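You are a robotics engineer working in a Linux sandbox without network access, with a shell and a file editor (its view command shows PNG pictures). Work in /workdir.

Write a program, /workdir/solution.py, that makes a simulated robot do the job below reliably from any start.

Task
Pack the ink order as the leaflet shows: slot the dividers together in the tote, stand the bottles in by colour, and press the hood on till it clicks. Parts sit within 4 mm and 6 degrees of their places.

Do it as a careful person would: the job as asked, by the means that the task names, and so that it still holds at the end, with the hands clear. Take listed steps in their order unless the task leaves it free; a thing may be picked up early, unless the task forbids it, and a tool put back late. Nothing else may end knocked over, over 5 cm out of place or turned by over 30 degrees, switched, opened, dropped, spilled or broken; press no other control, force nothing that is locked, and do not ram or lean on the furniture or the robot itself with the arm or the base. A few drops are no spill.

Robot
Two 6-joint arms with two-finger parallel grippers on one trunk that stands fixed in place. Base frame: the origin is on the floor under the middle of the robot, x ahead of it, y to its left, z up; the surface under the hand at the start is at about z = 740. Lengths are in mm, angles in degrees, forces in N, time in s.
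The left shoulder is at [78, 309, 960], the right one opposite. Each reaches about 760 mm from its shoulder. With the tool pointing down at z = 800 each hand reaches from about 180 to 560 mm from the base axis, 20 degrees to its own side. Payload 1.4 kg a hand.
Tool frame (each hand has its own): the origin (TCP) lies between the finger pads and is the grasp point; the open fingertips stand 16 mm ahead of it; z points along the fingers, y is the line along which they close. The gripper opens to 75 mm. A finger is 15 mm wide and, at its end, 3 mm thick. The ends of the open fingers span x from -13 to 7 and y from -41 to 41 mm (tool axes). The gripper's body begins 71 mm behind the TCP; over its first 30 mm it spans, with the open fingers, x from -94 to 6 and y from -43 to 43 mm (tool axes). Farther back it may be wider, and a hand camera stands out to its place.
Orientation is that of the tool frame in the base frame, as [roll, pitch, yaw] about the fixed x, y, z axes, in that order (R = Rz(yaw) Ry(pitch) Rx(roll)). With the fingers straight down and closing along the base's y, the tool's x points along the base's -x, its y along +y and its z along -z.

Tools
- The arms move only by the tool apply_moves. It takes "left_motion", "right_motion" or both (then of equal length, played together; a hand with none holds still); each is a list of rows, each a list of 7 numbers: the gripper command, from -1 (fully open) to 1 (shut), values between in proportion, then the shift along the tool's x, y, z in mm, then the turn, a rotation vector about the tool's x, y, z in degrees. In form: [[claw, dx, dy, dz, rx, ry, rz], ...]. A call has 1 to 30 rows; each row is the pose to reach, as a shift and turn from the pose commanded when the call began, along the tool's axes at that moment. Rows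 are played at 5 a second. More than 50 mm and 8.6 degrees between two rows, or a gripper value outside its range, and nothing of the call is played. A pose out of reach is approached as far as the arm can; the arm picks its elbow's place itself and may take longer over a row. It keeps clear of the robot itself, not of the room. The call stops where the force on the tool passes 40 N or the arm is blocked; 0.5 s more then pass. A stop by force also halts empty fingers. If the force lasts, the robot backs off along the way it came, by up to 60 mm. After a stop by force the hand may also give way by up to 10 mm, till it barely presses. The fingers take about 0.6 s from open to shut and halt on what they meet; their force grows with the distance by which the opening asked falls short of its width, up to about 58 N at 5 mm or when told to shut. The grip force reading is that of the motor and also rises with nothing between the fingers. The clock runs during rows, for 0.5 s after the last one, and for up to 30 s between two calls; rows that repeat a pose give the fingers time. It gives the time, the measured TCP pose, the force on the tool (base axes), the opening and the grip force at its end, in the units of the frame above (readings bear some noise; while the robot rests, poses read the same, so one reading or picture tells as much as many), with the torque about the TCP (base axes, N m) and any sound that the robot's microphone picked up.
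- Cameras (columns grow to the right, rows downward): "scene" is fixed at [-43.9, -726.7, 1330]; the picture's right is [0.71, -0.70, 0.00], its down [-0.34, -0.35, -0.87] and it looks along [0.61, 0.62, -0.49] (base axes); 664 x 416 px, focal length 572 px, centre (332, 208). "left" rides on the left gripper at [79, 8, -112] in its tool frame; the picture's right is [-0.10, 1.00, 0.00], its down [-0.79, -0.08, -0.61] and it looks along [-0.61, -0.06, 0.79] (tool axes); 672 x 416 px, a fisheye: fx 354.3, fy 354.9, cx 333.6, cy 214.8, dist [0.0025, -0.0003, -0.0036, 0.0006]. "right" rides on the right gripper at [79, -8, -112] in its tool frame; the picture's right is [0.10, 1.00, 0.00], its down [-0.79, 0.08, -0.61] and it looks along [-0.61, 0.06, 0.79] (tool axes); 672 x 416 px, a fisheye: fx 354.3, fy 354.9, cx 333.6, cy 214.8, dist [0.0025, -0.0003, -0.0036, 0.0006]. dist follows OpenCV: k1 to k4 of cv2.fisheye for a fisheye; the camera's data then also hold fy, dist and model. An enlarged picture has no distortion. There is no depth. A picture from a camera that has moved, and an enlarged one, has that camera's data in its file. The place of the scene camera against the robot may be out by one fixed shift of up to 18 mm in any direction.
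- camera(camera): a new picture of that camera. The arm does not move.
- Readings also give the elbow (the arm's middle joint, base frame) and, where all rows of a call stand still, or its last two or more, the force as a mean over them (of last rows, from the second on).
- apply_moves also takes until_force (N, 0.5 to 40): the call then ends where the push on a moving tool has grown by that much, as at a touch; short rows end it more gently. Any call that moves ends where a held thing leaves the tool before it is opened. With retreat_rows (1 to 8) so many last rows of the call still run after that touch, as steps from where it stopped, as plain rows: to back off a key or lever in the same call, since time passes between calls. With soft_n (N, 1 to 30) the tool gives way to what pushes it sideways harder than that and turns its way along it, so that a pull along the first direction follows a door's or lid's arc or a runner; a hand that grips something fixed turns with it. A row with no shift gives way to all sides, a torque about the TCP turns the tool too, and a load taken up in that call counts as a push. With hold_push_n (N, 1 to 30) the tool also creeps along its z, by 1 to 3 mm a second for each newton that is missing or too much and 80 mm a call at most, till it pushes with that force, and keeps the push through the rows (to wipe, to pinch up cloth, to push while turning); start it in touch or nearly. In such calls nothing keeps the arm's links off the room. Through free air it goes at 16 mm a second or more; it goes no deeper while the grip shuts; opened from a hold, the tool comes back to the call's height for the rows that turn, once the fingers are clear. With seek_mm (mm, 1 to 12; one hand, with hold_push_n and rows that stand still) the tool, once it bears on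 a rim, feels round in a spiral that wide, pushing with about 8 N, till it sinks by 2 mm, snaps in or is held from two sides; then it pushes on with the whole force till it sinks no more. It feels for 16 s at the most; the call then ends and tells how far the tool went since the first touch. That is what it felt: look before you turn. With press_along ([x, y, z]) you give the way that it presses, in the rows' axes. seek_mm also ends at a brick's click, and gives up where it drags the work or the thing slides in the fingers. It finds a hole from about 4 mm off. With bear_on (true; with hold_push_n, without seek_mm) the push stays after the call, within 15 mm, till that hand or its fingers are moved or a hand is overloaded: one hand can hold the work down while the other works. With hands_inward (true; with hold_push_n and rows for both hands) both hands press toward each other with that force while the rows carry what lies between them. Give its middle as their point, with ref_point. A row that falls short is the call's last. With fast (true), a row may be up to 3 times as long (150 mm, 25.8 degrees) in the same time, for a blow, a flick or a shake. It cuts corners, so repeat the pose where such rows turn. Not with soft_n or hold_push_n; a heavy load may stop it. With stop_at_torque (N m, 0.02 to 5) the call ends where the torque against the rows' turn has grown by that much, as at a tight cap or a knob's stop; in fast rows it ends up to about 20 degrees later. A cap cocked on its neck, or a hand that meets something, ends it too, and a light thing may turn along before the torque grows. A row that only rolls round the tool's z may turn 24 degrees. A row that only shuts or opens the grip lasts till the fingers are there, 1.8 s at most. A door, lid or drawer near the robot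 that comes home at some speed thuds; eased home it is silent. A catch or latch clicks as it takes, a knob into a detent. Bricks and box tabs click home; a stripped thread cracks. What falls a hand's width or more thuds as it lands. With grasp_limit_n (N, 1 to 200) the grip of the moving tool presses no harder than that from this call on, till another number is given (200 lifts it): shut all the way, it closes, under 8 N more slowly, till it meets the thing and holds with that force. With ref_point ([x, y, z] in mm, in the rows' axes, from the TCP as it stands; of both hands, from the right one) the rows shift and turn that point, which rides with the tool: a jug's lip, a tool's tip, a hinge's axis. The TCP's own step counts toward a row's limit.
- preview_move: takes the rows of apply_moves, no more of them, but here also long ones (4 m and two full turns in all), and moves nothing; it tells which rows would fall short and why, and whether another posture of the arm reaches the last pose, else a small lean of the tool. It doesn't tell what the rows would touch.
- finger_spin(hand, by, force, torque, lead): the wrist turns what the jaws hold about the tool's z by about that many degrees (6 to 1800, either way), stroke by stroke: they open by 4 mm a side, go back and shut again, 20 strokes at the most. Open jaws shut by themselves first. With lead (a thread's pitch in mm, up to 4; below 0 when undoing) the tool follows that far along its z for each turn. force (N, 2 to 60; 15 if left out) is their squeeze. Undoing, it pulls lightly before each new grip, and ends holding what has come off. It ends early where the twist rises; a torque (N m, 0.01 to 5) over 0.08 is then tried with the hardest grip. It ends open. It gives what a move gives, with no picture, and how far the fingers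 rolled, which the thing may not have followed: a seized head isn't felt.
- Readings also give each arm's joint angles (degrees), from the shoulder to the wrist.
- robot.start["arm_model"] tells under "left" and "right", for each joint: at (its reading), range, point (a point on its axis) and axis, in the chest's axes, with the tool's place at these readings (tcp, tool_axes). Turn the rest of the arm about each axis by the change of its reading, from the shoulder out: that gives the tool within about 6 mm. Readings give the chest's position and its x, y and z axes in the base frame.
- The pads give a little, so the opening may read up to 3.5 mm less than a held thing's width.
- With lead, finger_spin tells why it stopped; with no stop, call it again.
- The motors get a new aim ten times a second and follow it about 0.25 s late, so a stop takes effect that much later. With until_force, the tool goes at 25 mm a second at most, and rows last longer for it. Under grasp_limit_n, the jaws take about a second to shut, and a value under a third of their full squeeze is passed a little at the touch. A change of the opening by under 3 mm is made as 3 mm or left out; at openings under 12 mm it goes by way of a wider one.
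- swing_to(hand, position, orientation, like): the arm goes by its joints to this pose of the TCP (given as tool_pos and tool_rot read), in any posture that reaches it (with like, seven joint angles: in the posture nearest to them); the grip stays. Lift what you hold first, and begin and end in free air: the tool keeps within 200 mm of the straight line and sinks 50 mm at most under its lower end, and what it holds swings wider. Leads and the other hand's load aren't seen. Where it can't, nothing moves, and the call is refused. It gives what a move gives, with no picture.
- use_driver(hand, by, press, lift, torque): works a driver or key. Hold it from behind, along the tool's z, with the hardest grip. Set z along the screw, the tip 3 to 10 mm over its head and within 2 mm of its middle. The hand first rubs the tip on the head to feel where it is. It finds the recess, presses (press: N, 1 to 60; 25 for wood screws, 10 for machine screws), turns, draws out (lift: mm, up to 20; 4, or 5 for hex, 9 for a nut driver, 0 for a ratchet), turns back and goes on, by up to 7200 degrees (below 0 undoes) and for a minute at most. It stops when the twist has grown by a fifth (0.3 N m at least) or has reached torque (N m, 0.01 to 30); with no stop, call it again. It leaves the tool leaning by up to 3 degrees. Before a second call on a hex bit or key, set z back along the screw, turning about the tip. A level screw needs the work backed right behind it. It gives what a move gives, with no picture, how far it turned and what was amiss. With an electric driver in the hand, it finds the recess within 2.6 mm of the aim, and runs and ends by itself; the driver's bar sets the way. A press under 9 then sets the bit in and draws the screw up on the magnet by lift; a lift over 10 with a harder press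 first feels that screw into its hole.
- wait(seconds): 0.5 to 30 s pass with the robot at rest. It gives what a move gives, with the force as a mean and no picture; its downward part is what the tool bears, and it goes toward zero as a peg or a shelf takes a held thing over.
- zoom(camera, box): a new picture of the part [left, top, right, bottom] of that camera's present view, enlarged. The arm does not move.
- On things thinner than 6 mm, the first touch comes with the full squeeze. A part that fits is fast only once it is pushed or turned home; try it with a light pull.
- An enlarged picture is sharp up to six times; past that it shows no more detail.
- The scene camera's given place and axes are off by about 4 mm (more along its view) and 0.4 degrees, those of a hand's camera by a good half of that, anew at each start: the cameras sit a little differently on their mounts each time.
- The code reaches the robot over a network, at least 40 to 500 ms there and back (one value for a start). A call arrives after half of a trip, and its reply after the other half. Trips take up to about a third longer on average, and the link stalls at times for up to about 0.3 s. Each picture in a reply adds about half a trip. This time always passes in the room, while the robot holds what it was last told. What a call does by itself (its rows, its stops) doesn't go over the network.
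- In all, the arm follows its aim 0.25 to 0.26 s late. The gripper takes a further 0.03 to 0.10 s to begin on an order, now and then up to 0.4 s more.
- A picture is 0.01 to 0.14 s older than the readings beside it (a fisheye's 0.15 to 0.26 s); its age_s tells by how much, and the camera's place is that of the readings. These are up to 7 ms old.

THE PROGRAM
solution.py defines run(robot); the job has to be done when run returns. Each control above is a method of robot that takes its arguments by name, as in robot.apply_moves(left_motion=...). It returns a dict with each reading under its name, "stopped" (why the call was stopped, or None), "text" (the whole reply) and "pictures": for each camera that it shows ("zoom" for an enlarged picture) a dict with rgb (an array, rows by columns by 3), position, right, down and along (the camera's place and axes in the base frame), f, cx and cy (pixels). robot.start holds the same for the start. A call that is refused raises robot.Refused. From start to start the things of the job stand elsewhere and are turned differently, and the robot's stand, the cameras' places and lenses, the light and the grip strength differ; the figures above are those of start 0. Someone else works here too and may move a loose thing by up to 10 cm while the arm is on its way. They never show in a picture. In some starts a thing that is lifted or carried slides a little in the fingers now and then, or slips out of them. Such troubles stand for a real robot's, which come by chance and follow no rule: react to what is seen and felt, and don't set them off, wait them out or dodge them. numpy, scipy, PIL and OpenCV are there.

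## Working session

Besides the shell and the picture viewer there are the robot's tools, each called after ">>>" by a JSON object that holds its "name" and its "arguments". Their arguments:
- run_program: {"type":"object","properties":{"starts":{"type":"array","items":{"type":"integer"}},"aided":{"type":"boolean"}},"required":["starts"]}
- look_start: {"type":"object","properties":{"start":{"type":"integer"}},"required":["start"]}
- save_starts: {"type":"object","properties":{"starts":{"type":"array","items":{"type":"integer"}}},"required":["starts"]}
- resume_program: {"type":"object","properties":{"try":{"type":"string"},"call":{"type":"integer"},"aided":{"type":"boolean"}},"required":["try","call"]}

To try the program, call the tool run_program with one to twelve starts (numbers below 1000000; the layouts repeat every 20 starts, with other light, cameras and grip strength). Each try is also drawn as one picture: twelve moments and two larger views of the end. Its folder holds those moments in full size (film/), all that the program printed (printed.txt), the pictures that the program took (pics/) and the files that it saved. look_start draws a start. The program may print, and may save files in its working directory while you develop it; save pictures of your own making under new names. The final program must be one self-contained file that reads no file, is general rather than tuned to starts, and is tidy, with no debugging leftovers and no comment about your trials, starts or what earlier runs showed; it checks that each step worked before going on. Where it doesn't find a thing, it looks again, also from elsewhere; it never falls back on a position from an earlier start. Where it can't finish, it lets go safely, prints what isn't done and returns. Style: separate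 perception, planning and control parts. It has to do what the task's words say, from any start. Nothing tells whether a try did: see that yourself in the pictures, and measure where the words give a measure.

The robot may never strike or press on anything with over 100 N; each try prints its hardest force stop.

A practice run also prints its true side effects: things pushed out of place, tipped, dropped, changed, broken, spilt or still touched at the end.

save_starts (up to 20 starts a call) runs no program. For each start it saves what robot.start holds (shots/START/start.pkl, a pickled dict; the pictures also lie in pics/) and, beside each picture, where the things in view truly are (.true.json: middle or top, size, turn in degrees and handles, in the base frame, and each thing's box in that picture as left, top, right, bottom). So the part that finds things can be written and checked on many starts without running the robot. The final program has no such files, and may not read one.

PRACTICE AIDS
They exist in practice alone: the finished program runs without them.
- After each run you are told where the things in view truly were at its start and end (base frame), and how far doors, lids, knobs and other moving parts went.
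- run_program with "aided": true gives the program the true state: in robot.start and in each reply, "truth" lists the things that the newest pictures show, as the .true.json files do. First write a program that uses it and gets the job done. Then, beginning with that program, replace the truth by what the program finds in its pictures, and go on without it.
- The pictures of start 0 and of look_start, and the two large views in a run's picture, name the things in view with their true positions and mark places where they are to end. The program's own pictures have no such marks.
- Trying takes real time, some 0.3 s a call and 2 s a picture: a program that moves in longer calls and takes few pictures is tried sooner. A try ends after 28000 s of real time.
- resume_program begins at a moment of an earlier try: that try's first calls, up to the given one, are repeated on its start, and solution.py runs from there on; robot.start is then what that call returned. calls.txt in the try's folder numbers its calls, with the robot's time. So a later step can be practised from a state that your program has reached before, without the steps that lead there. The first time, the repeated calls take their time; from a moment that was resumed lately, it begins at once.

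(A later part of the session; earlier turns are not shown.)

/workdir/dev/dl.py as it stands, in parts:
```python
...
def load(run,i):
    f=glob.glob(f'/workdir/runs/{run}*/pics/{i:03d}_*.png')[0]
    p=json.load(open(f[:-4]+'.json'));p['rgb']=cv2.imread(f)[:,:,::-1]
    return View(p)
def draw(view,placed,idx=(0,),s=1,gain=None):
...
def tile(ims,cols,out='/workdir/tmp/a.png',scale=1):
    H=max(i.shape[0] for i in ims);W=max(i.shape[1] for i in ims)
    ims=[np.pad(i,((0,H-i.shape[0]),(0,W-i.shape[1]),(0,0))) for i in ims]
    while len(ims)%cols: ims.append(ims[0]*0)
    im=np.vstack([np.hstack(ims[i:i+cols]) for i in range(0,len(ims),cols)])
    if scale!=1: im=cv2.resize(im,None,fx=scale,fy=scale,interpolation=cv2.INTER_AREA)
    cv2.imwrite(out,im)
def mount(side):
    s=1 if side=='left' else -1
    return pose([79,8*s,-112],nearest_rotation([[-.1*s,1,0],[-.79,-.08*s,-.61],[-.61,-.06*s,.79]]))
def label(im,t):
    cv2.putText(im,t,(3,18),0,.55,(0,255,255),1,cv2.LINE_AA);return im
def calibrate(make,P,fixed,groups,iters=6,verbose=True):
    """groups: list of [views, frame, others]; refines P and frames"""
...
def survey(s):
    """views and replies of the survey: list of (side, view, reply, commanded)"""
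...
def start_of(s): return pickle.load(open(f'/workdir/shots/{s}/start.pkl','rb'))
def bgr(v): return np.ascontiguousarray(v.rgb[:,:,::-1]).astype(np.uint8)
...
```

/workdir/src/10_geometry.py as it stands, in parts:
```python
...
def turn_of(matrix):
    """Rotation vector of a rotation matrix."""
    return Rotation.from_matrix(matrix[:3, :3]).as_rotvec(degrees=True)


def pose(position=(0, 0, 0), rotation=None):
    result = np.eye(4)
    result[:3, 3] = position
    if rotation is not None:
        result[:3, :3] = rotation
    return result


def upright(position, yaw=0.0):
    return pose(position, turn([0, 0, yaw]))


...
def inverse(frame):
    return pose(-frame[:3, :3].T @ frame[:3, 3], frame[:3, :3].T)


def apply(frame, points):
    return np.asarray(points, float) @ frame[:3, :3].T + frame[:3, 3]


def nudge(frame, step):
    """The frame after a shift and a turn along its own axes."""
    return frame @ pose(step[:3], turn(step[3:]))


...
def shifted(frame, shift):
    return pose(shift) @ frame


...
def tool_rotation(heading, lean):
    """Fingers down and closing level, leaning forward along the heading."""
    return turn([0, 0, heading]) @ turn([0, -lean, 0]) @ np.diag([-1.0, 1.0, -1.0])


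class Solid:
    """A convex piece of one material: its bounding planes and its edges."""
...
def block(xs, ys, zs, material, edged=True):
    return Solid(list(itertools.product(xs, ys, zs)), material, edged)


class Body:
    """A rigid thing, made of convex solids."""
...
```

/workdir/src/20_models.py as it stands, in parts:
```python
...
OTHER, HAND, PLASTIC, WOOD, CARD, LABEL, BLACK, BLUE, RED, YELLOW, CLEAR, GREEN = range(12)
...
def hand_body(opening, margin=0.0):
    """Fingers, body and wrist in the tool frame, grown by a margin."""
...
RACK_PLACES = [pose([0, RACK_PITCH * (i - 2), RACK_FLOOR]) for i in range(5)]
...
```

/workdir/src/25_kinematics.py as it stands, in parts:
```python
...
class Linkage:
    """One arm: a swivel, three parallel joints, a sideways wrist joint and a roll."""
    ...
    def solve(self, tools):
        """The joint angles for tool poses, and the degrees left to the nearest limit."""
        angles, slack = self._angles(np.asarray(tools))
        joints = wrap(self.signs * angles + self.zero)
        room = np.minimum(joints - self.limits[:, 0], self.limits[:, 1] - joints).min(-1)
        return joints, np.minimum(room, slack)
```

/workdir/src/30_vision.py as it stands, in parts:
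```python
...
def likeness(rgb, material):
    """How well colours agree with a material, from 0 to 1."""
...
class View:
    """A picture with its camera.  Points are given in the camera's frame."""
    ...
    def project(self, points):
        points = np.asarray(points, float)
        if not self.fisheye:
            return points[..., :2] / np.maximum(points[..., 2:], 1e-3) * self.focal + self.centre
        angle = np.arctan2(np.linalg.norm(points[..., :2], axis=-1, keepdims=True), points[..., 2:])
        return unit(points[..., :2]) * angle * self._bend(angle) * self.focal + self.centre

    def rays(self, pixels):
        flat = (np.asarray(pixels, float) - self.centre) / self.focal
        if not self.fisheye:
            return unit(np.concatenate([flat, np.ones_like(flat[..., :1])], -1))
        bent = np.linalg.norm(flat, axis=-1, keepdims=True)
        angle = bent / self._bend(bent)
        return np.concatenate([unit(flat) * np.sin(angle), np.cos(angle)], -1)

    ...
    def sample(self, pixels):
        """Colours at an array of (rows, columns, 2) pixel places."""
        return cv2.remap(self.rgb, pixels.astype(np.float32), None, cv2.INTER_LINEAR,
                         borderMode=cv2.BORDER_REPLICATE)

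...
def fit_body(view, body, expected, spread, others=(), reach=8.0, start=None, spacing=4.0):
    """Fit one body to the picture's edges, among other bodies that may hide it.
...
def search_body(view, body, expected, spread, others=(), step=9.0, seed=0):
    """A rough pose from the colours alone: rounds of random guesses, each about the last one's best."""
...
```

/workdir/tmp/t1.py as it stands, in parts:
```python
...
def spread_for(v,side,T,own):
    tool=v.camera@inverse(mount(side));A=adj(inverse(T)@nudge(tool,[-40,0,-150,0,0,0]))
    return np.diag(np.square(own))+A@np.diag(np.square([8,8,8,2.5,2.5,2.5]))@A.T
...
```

View /workdir/tmp/a.png

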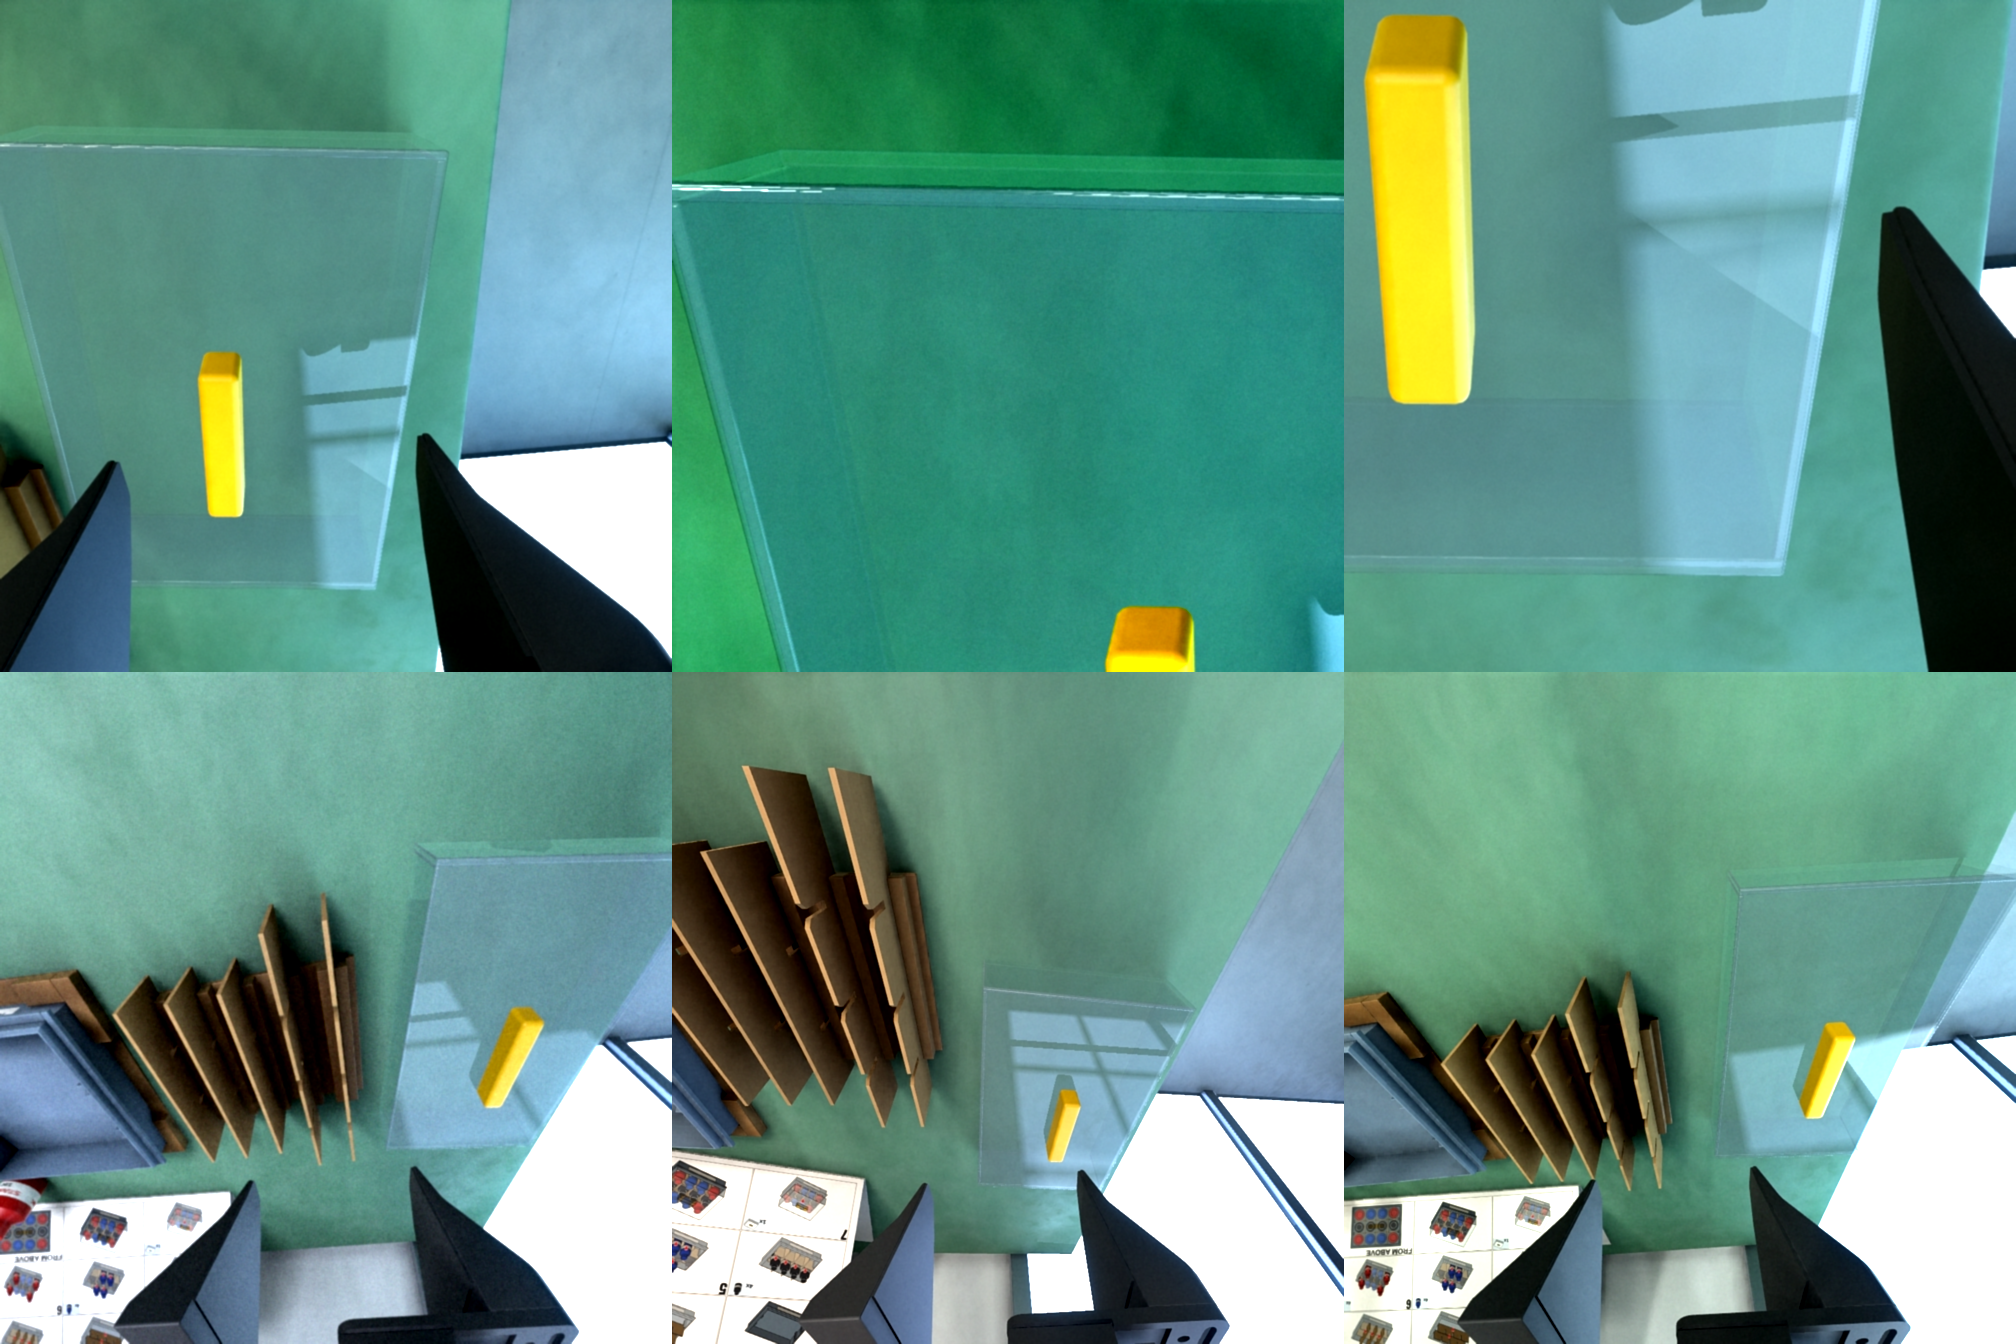

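```bash
cd /workdir && cat > tmp/cal4.py <<'EOF'
import sys;sys.path.insert(0,'dev');sys.path.insert(0,'tmp')
from dl import *
from t1 import spread_for
F={**pickle.load(open('tmp/fits0.pkl','rb')),**pickle.load(open('tmp/fits1.pkl','rb'))}
def bar(ha,hb,hh,c,**k):
    pts=[(sx*(ha-dx),sy*(hb-dy),z) for sx in(-1,1) for sy in(-1,1) for dx,dy,z in[(0,c,0),(c,0,0),(0,c,hh-c),(c,0,hh-c),(c,c,hh)]]
    return Solid(pts,YELLOW)
def hood(a,b,t,ha,hb,hh,c): return Body([block((-a,a),(-b,b),(-t,0),CLEAR),block((-ha,ha),(-hb,hb),(0,hh),YELLOW)])
P=dict(a=105.5,b=80.5,t=.3,ha=35,hb=7.5,hh=20,c=1.5)
H=Body([block((-35,35),(-7.5,7.5),(0,20),YELLOW)]);oth=[(hand_body(75,3),inverse(mount('left')))]
G=[];info=[]
for s in range(20):
    S=survey(s);out=[]
    for i in (0,1):
        v=S[i][1];yy,xx=np.nonzero(likeness(v.rgb,YELLOW)>.5)
        if len(xx)<200 or xx.max()>668: continue
        d=v.rays(np.c_[xx,yy])@v.camera[:3,:3].T;X=v.camera[:3,3]+d*((820-v.camera[2,3])/d[:,2:]);T=upright([*np.median(X,0)[:2],806])
        C=spread_for(v,'left',T,[8,8,2,.3,.3,12]);E=inverse(v.camera)@T
        f=max([fit_body(v,hood(**P),E,C,oth,10,start=search_body(v,H,E,C,oth,3,seed=k),spacing=3) for k in range(4)],key=lambda f:f.support)
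        W=v.camera@f.frame;out.append(f'{f.support:.2f} {W[:3,3].round()} {turn_of(W).round()}')
        if f.support>.36: G.append([[v],f.frame,oth]);info.append((s,i))
    print(s,*out)
calibrate(hood,P,['a','t','c'],G,10)
for (s,i),g in zip(info,G):
    if F[s,'rack',i][1]>.55 and (s,1-i) in info and F[s,'rack',1-i][1]>.55: W=inverse(F[s,'rack',i][0])@g[1];print(s,i,W[:3,3],turn_of(W),inverse(F[s,'rack',i][0])[:3,3])
B=hood(**P);tile([draw(g[0][0],[(B,g[1]),*g[2]]) for g in G[::len(G)//6][:6]],3,scale=.8)
pickle.dump((info,[g[1] for g in G]),open('tmp/hoods.pkl','wb'))
EOF
python tmp/cal4.py
```

```text
0 0.47 [480. 448. 805.] [  1.   2. -16.]
1 0.53 [625. 468. 816.] [ 1. -3. 14.] 0.56 [626. 456. 811.] [-2. -2. 14.]
2 0.46 [415. 456. 809.] [-0.  1. -7.]
3 0.54 [515. 406. 813.] [ 2. -1. -5.] 0.45 [517. 400. 811.] [-2.  0. -5.]
4 0.53 [608. 408. 813.] [ 4. -3. -7.] 0.41 [618. 398. 822.] [ 1. -1. -6.]
5 0.59 [585. 461. 810.] [-0. -2. 10.] 0.61 [575. 456. 803.] [-2. -1.  9.]
6 0.53 [552. 412. 806.] [ 4.  2. -9.] 0.46 [565. 407. 820.] [ 1. -1. -9.]
7 0.43 [499. 458. 799.] [ 1.  1. -1.] 0.53 [492. 463. 801.] [-1.  4.  0.]
8 0.53 [583. 475. 818.] [ 2. -3. -7.] 0.45 [587. 468. 811.] [ 2. -1. -6.]
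9 0.46 [491. 412. 795.] [1. 5. 1.] 0.47 [490. 432. 803.] [1. 7. 0.]
10 0.61 [646. 452. 811.] [ 4. -1. -5.] 0.56 [667. 447. 817.] [ 3. -1. -5.]
11 0.55 [528. 406. 800.] [  3.   0. -11.] 0.55 [547. 403. 808.] [  1.   0. -11.]
12 0.63 [516. 418. 815.] [ 3. -4. -0.] 0.60 [522. 401. 817.] [ 1. -2.  0.]
13 0.50 [527. 385. 806.] [ 5. -2. -3.] 0.45 [524. 379. 813.] [-1. -0. -5.]
14 0.52 [563. 527. 814.] [-0. -3.  4.]
15 0.45 [489. 466. 801.] [-2.  1. -0.]
16 0.57 [628. 479. 817.] [ 0. -3.  4.] 0.55 [616. 473. 808.] [-1. -1.  4.]
17 0.58 [604. 460. 817.] [ 2. -1. 17.] 0.58 [589. 448. 810.] [-1. -2. 16.]
18 0.68 [599. 449. 797.] [1. 3. 3.] 0.66 [593. 456. 798.] [0. 1. 2.]
19 0.45 [545. 413. 803.] [ 3.  1. -1.] 0.53 [565. 414. 812.] [ 0.  2. -1.]
{'a': 105.5, 'b': 80.61, 't': 0.3, 'ha': 33.33, 'hb': 7.15, 'hh': 24.72, 'c': 1.5}
{'a': 105.5, 'b': 80.61, 't': 0.3, 'ha': 33.3, 'hb': 7.16, 'hh': 24.72, 'c': 1.5}
5 0 [  3.45 230.93  67.82] [ 1.3  -0.15 14.42] [-206.25  176.78  323.72]
5 1 [  3.85 229.05  67.41] [-0.79 -0.3  13.83] [-184.66   19.1   316.75]
6 0 [ 21.18 208.64  68.99] [ 0.92  1.06 -8.26] [-168.68  240.19  319.68]
6 1 [ 27.6  205.53  66.94] [-1.24  0.34 -8.97] [-164.24   78.49  315.2 ]
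7 0 [-74.55 216.87  63.03] [ 3.09 -0.22  9.53] [-208.9   151.87  317.87]
7 1 [-74.32 213.84  68.79] [ 0.49  0.84 10.11] [-174.23   -8.88  311.37]
8 0 [ 37.52 221.06  68.88] [ 0.76 -0.11 -4.44] [-167.4   171.02  321.99]
8 1 [ 47.08 225.01  57.63] [ 2.15  1.5  -3.52] [-150.69   17.43  315.29]
10 0 [164.06 190.84  66.6 ] [ 0.69 -0.43 -9.71] [-113.07  204.31  322.8 ]
10 1 [166.39 191.5   62.4 ] [ 0.54  0.25 -9.69] [-136.36   48.14  316.38]
16 0 [ 57.96 242.62  68.55] [ 0.99 -0.27  6.35] [-191.78  179.8   323.66]
16 1 [ 59.29 242.58  64.25] [0.95 0.74 6.43] [-173.41   22.3   314.34]
17 0 [ 67.01 212.73  66.6 ] [ 1.32  1.98 10.85] [-156.64  207.81  324.56]
17 1 [ 66.11 211.91  65.9 ] [ 0.16  0.94 10.33] [-158.44   50.95  319.36]
18 0 [ 89.78 202.68  68.64] [ 0.57  0.23 -7.2 ] [-157.81  230.92  319.24]
18 1 [ 93.18 200.51  64.34] [-1.43 -0.94 -8.04] [-174.33   66.69  313.22]
```

View /workdir/tmp/a.png

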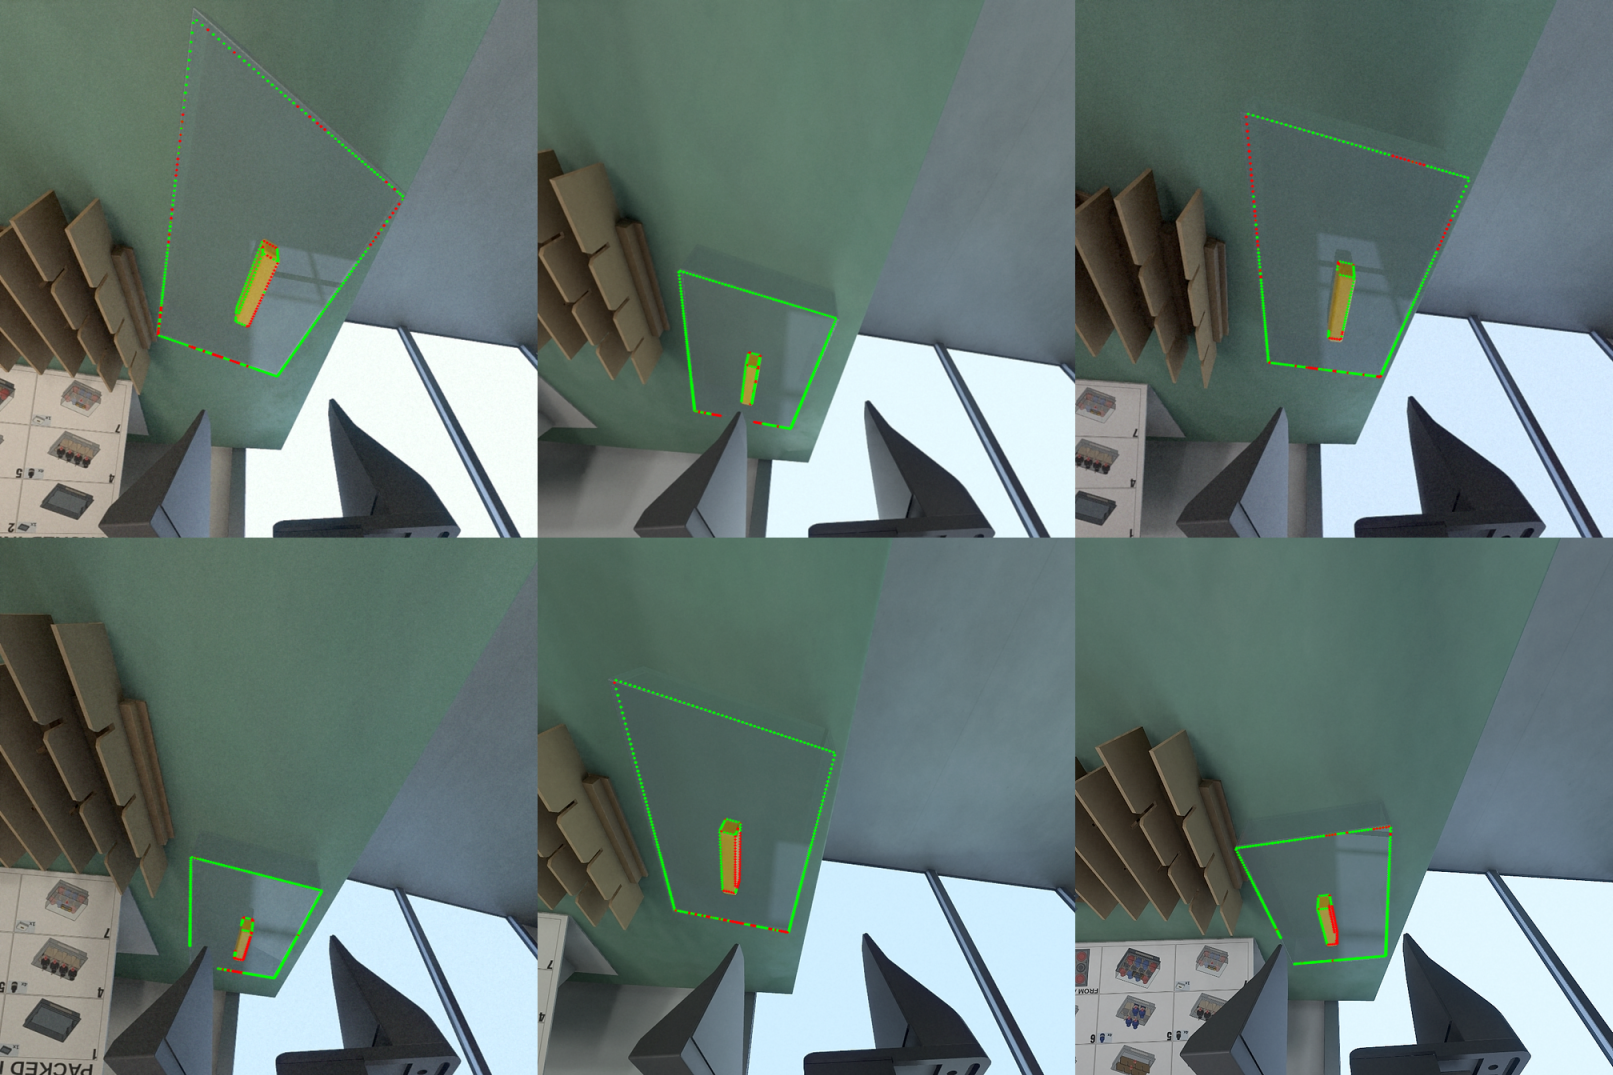

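```bash
cd /workdir && python - <<'EOF'
import sys;sys.path.insert(0,'dev')
from dl import *
ims=[label(cv2.resize(bgr(survey(s)[9][1])[::-1,::-1],(400,400),interpolation=cv2.INTER_AREA)[:230].copy(),str(s)) for s in range(20)]
tile(ims,5,'tmp/b.png')
ims=[bgr(survey(s)[i][1]) for s,i in ((2,3),(17,3))]+[bgr(View(start_of(s)['pictures']['scene'])) for s in (9,)]
tile(ims,3)
a=cv2.imread('tmp/a.png');b=cv2.imread('tmp/b.png');cv2.imwrite('tmp/a.png',np.vstack([a[:,:2000],b]))
EOF
```

```text
(no output)
```

View /workdir/tmp/a.png

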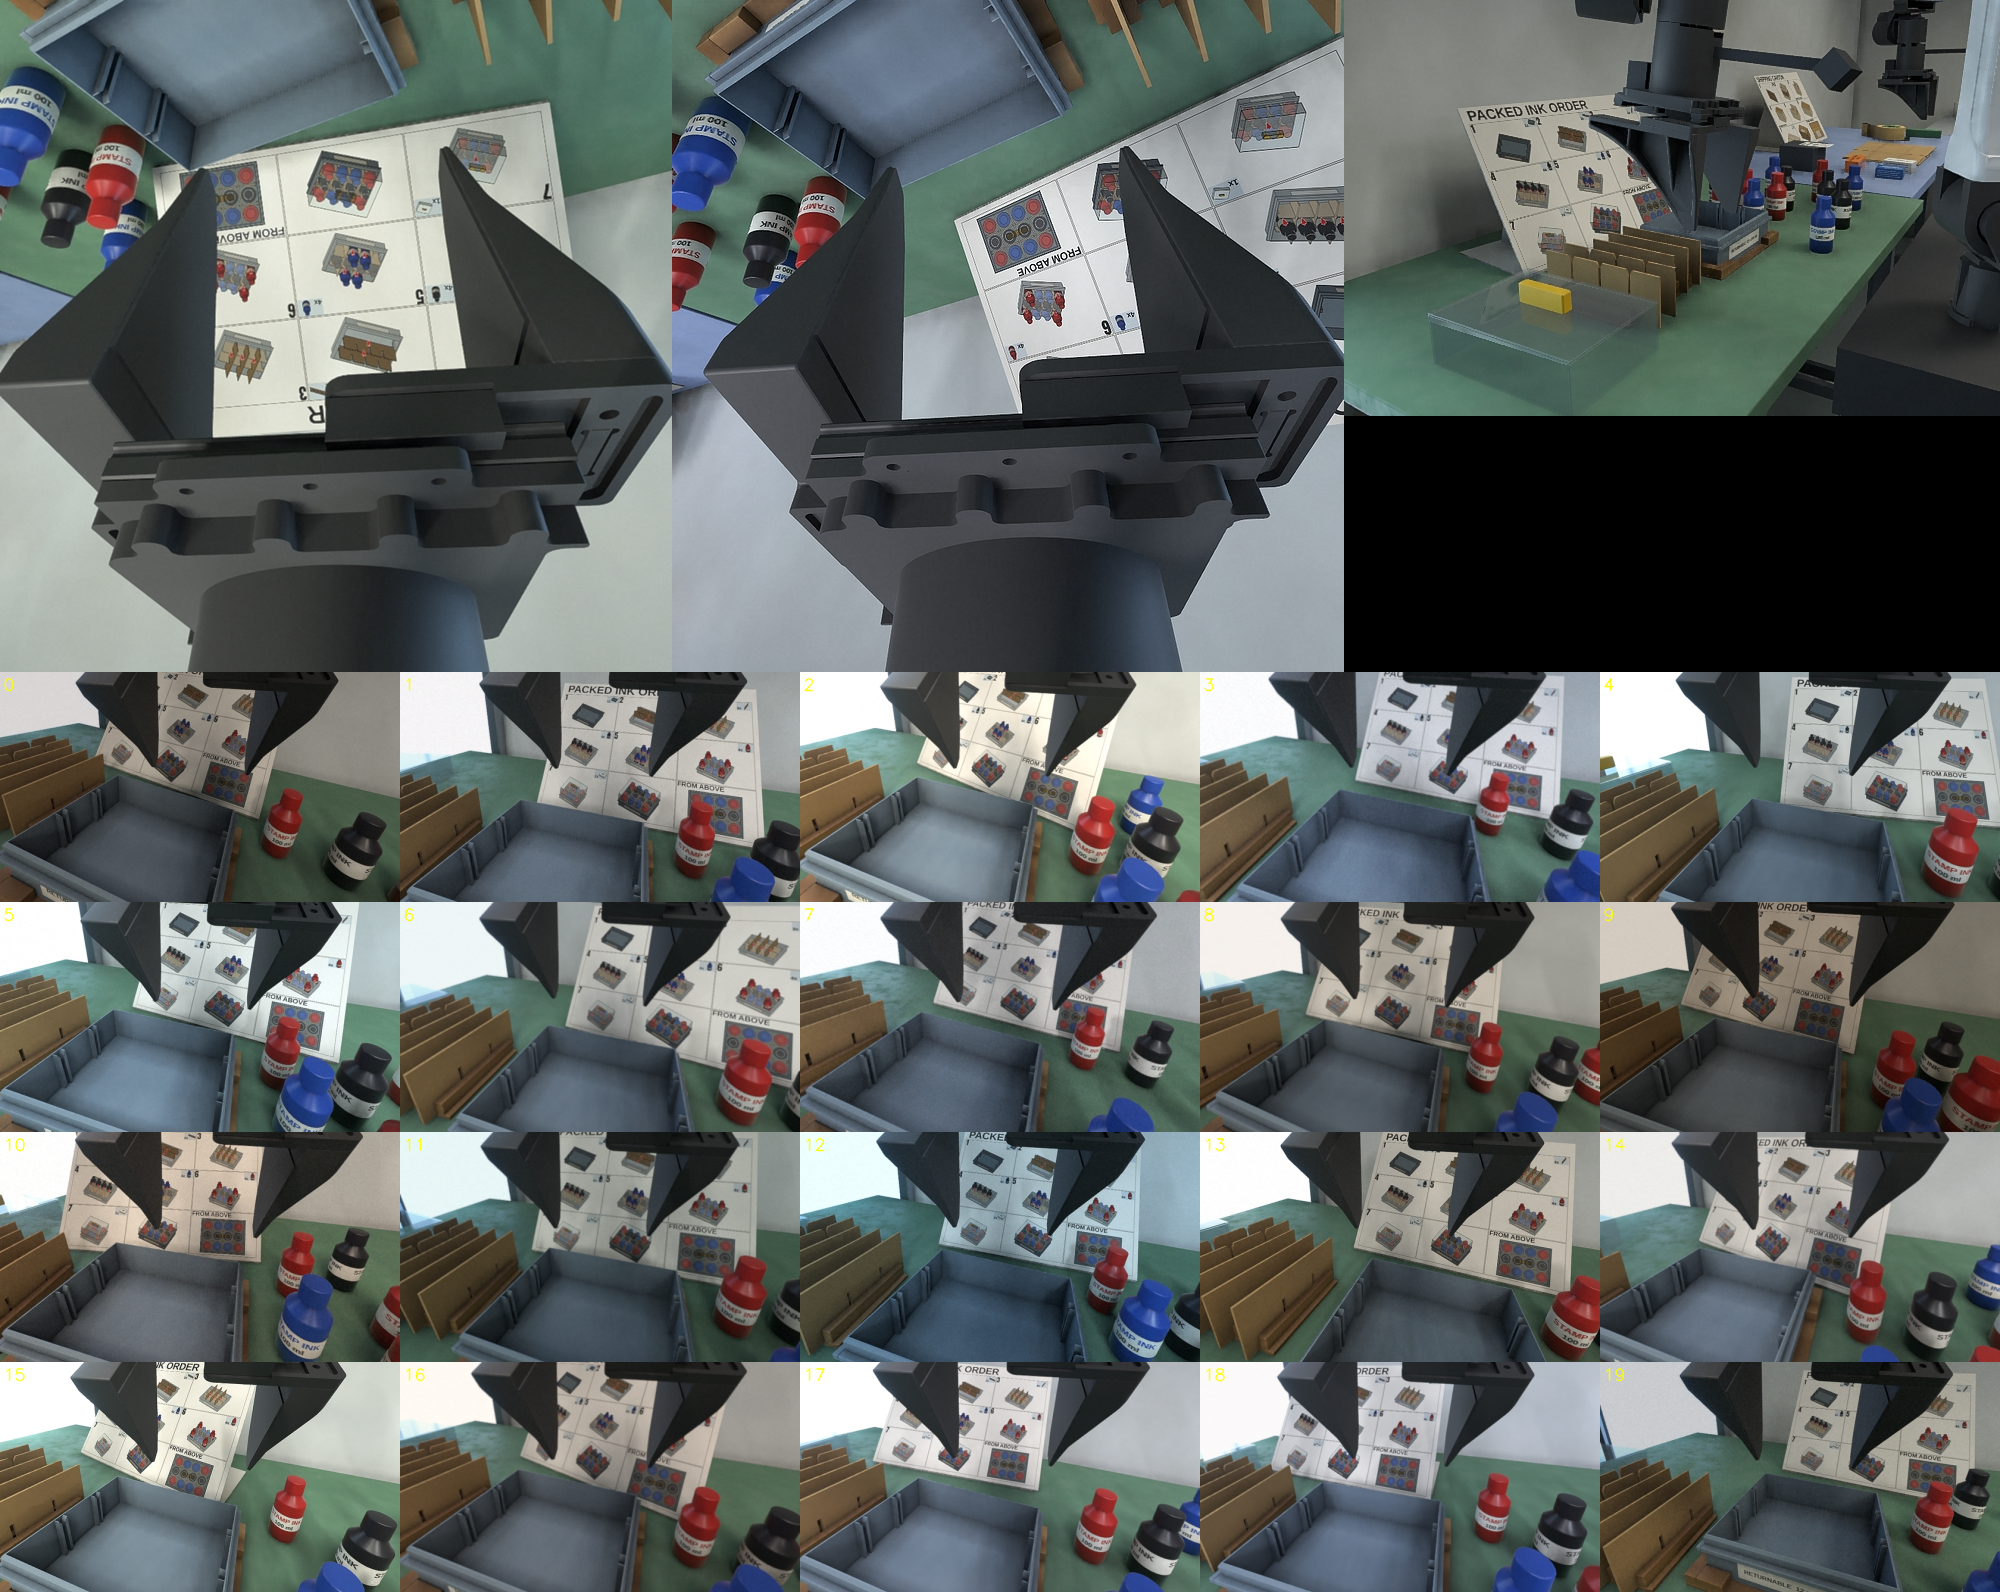

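```bash
cd /workdir && cat > tmp/t8.py <<'EOF'
import sys;sys.path.insert(0,'dev');sys.path.insert(0,'tmp')
from dl import *
F={**pickle.load(open('tmp/fits0.pkl','rb')),**pickle.load(open('tmp/fits1.pkl','rb'))}
ims=[]
for s in range(20):
    v=survey(s)[5][1];T=F[s,'tote',5][0]
    gx,gy=np.meshgrid(np.arange(330,-110,-2.),np.arange(330,-330,-2.),indexing='ij')
    im=v.sample(v.project(apply(T,np.stack([gx,gy,0*gx],-1))))[:,:,::-1].astype(np.uint8).copy()
    for x in (100,150,200): cv2.line(im,(0,(330-x)//2),(330,(330-x)//2),(0,255,255),1)
    for y in (-200,0,200): cv2.line(im,((330-y)//2,0),((330-y)//2,8),(0,255,255),1)
    ims.append(label(im[:160],str(s)))
    m=v.rgb[:250].reshape(-1,3);m=m[likeness(m,GREEN)>.01];l=np.log(m+6);print(s,np.median(l[:,[0,2]]-l[:,1:2],0),end='; ')
tile(ims,5)
EOF
python tmp/t8.py
```

```text
0 [-0.2  -0.22]; 1 [-0.26 -0.16]; 2 [-0.27 -0.19]; 3 [-0.28 -0.08]; 4 [-0.24 -0.17]; 5 [-0.24 -0.17]; 6 [-0.23 -0.15]; 7 [-0.24 -0.14]; 8 [-0.21 -0.18]; 9 [-0.27 -0.2 ]; 10 [-0.22 -0.21]; 11 [-0.3  -0.14]; 12 [-0.3  -0.15]; 13 [-0.29 -0.18]; 14 [-0.21 -0.16]; 15 [-0.25 -0.2 ]; 16 [-0.28 -0.17]; 17 [-0.27 -0.11]; 18 [-0.26 -0.12]; 19 [-0.27 -0.2 ]; 
```

View /workdir/tmp/a.png

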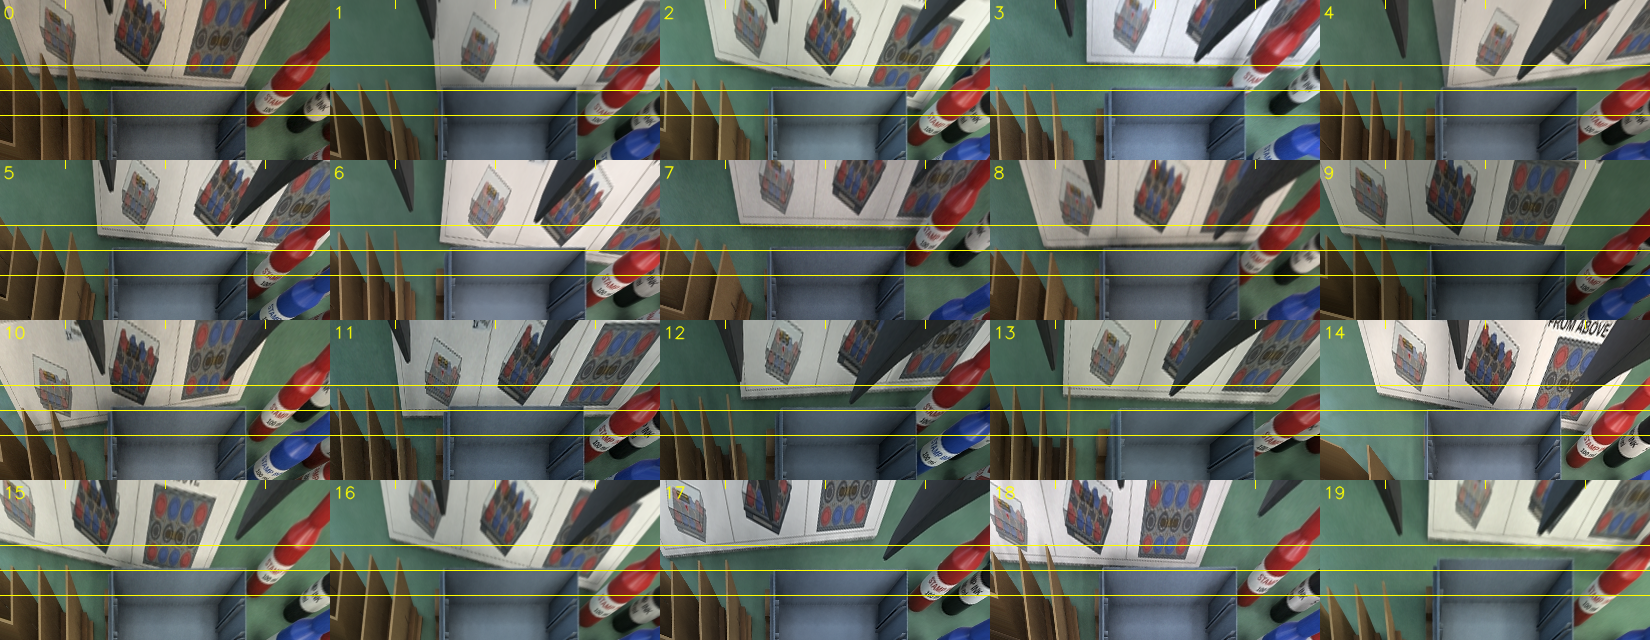

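```bash
cd /workdir && cat > tmp/t9.py <<'EOF'
import sys;sys.path.insert(0,'dev');sys.path.insert(0,'tmp')
from dl import *
X,g=pickle.load(open('tmp/X.pkl','rb'))
st=start_of(0);K={a:Linkage(st,a) for a in('left','right')}
HO={0:(480,448,-16),1:(625,460,14),10:(660,450,-5),13:(525,380,-4),14:(563,527,4),19:(555,413,-1),4:(612,403,-6),2:(415,456,-7)}
def options(src,dst,alongs,z,lift0,lift1,side='left',turns=(0,180)):
    out={}
    for flip in turns:
      for h in (0,180):
        for a in alongs:
            ok=[]
            for lean in range(-70,71,5):
                G=pose([a,0,z],tool_rotation(h,lean));D=nudge(dst,[0,0,0,0,0,flip])
                T=np.array([src@G,shifted(src@G,[0,0,lift0]),D@G,shifted(D@G,[0,0,lift1])])
                if K[side].solve(T)[1].min()>2: ok.append(lean)
            if ok: out[flip,h,a]=(ok[0],ok[-1])
    return out
for s in (2,4,13,14,19,10):
    x=X[s];T=upright([*x[24:26],740]);R=upright([*x[27:29],740],x[29]);print(s,x[24:30].round())
    for i,X0 in ((3,25),(4,-25)): print('  long',X0,options(R@RACK_PLACES[i],T@upright([X0,0,7.6],-90),(0,-25,-70),60,30,80))
    for i,Y0 in ((0,-50),(2,50)): print('  short',Y0,options(R@RACK_PLACES[i],T@upright([0,Y0,7.6],0),(0,-50),60,80,80))
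    print('  hood',options(upright([*HO[s][:2],740],HO[s][2]),T@upright([0,0,49],-90),(0,-20),80,110,70))
print(X[14][24:30],[ (o['side'],o['i'],(o['cam']@o['fr'])[:3,3]) for o in pickle.load(open('tmp/data.pkl','rb'))[14][2] if o['name']=='tote'])
EOF
python tmp/t9.py
```

```text
2 [533. -10.  -0. 527. 237.  -2.]
  long 25 {(0, 0, 0): (50, 70), (0, 0, -25): (45, 70), (0, 0, -70): (40, 70)}
  long -25 {(0, 0, 0): (30, 70), (0, 0, -25): (25, 70), (0, 0, -70): (15, 70)}
  short -50 {(0, 0, 0): (40, 70), (0, 0, -50): (30, 70)}
  short 50 {(0, 0, 0): (20, 70), (0, 0, -50): (10, 70)}
  hood {(0, 0, 0): (45, 70), (0, 0, -20): (45, 70)}
4 [536. -59.   0. 527. 180.  -2.]
  long 25 {(0, 0, 0): (55, 70), (0, 0, -25): (55, 70), (0, 0, -70): (50, 70)}
  long -25 {(0, 0, 0): (40, 70), (0, 0, -25): (35, 70), (0, 0, -70): (25, 70)}
  short -50 {(0, 0, 0): (50, 70), (0, 0, -50): (40, 70)}
  short 50 {(0, 0, 0): (30, 70), (0, 0, -50): (20, 70)}
  hood {(0, 0, 0): (55, 70), (0, 0, -20): (50, 70)}
13 [ 535. -111.   -0.  548.  146.   -2.]
  long 25 {(0, 0, 0): (65, 70), (0, 0, -25): (60, 70), (0, 0, -70): (55, 70)}
  long -25 {(0, 0, 0): (50, 70), (0, 0, -25): (45, 70), (0, 0, -70): (35, 70)}
  short -50 {(0, 0, 0): (65, 70), (0, 0, -50): (55, 70)}
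  short 50 {(0, 0, 0): (40, 70), (0, 0, -50): (30, 70)}
  hood {(0, 0, 0): (60, 70), (0, 0, -20): (60, 70)}
14 [530.  33.  -0. 463. 290.   4.]
  long 25 {(0, 0, 0): (40, 70), (0, 0, -25): (40, 70), (0, 0, -70): (30, 65)}
  long -25 {(0, 0, 0): (20, 70), (0, 0, -25): (15, 70), (0, 0, -70): (5, 65), (180, 0, 0): (-10, -5), (180, 0, -25): (-15, -15)}
  short -50 {(0, 0, 0): (30, 70), (0, 0, -50): (20, 70)}
  short 50 {(0, 0, 0): (15, 70), (0, 0, -50): (5, 65)}
  hood {(0, 0, 0): (40, 70), (0, 0, -20): (35, 70)}
19 [586. -60.   0. 523. 187.   6.]
  long 25 {}
  long -25 {(0, 0, 0): (60, 70), (0, 0, -25): (55, 70), (0, 0, -70): (50, 70)}
  short -50 {(0, 0, 0): (60, 70), (0, 0, -50): (50, 70)}
  short 50 {(0, 0, 0): (40, 70), (0, 0, -50): (30, 70)}
  hood {(0, 0, 0): (70, 70), (0, 0, -20): (70, 70)}
10 [535. -11.   0. 508. 237.   9.]
  long 25 {(0, 0, 0): (50, 70), (0, 0, -25): (45, 70), (0, 0, -70): (40, 70)}
  long -25 {(0, 0, 0): (30, 70), (0, 0, -25): (25, 70), (0, 0, -70): (15, 70)}
  short -50 {(0, 0, 0): (40, 70), (0, 0, -50): (30, 70)}
  short 50 {(0, 0, 0): (25, 70), (0, 0, -50): (10, 70)}
  hood {(0, 0, 0): (50, 70), (0, 0, -20): (45, 70)}
[530.22  33.38  -0.2  463.23 290.11   3.75] [('left', 2, array([558.7 ,  22.56, 753.12])), ('left', 4, array([537.93,  20.24, 750.11])), ('left', 5, array([549.69,  15.54, 753.07])), ('left', 1, array([580.24,  38.54, 754.45])), ('right', 8, array([534.92,  35.71, 737.49])), ('right', 7, array([534.51,  30.49, 736.5 ])), ('right', 9, array([536.4 ,  35.34, 738.56]))]
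```

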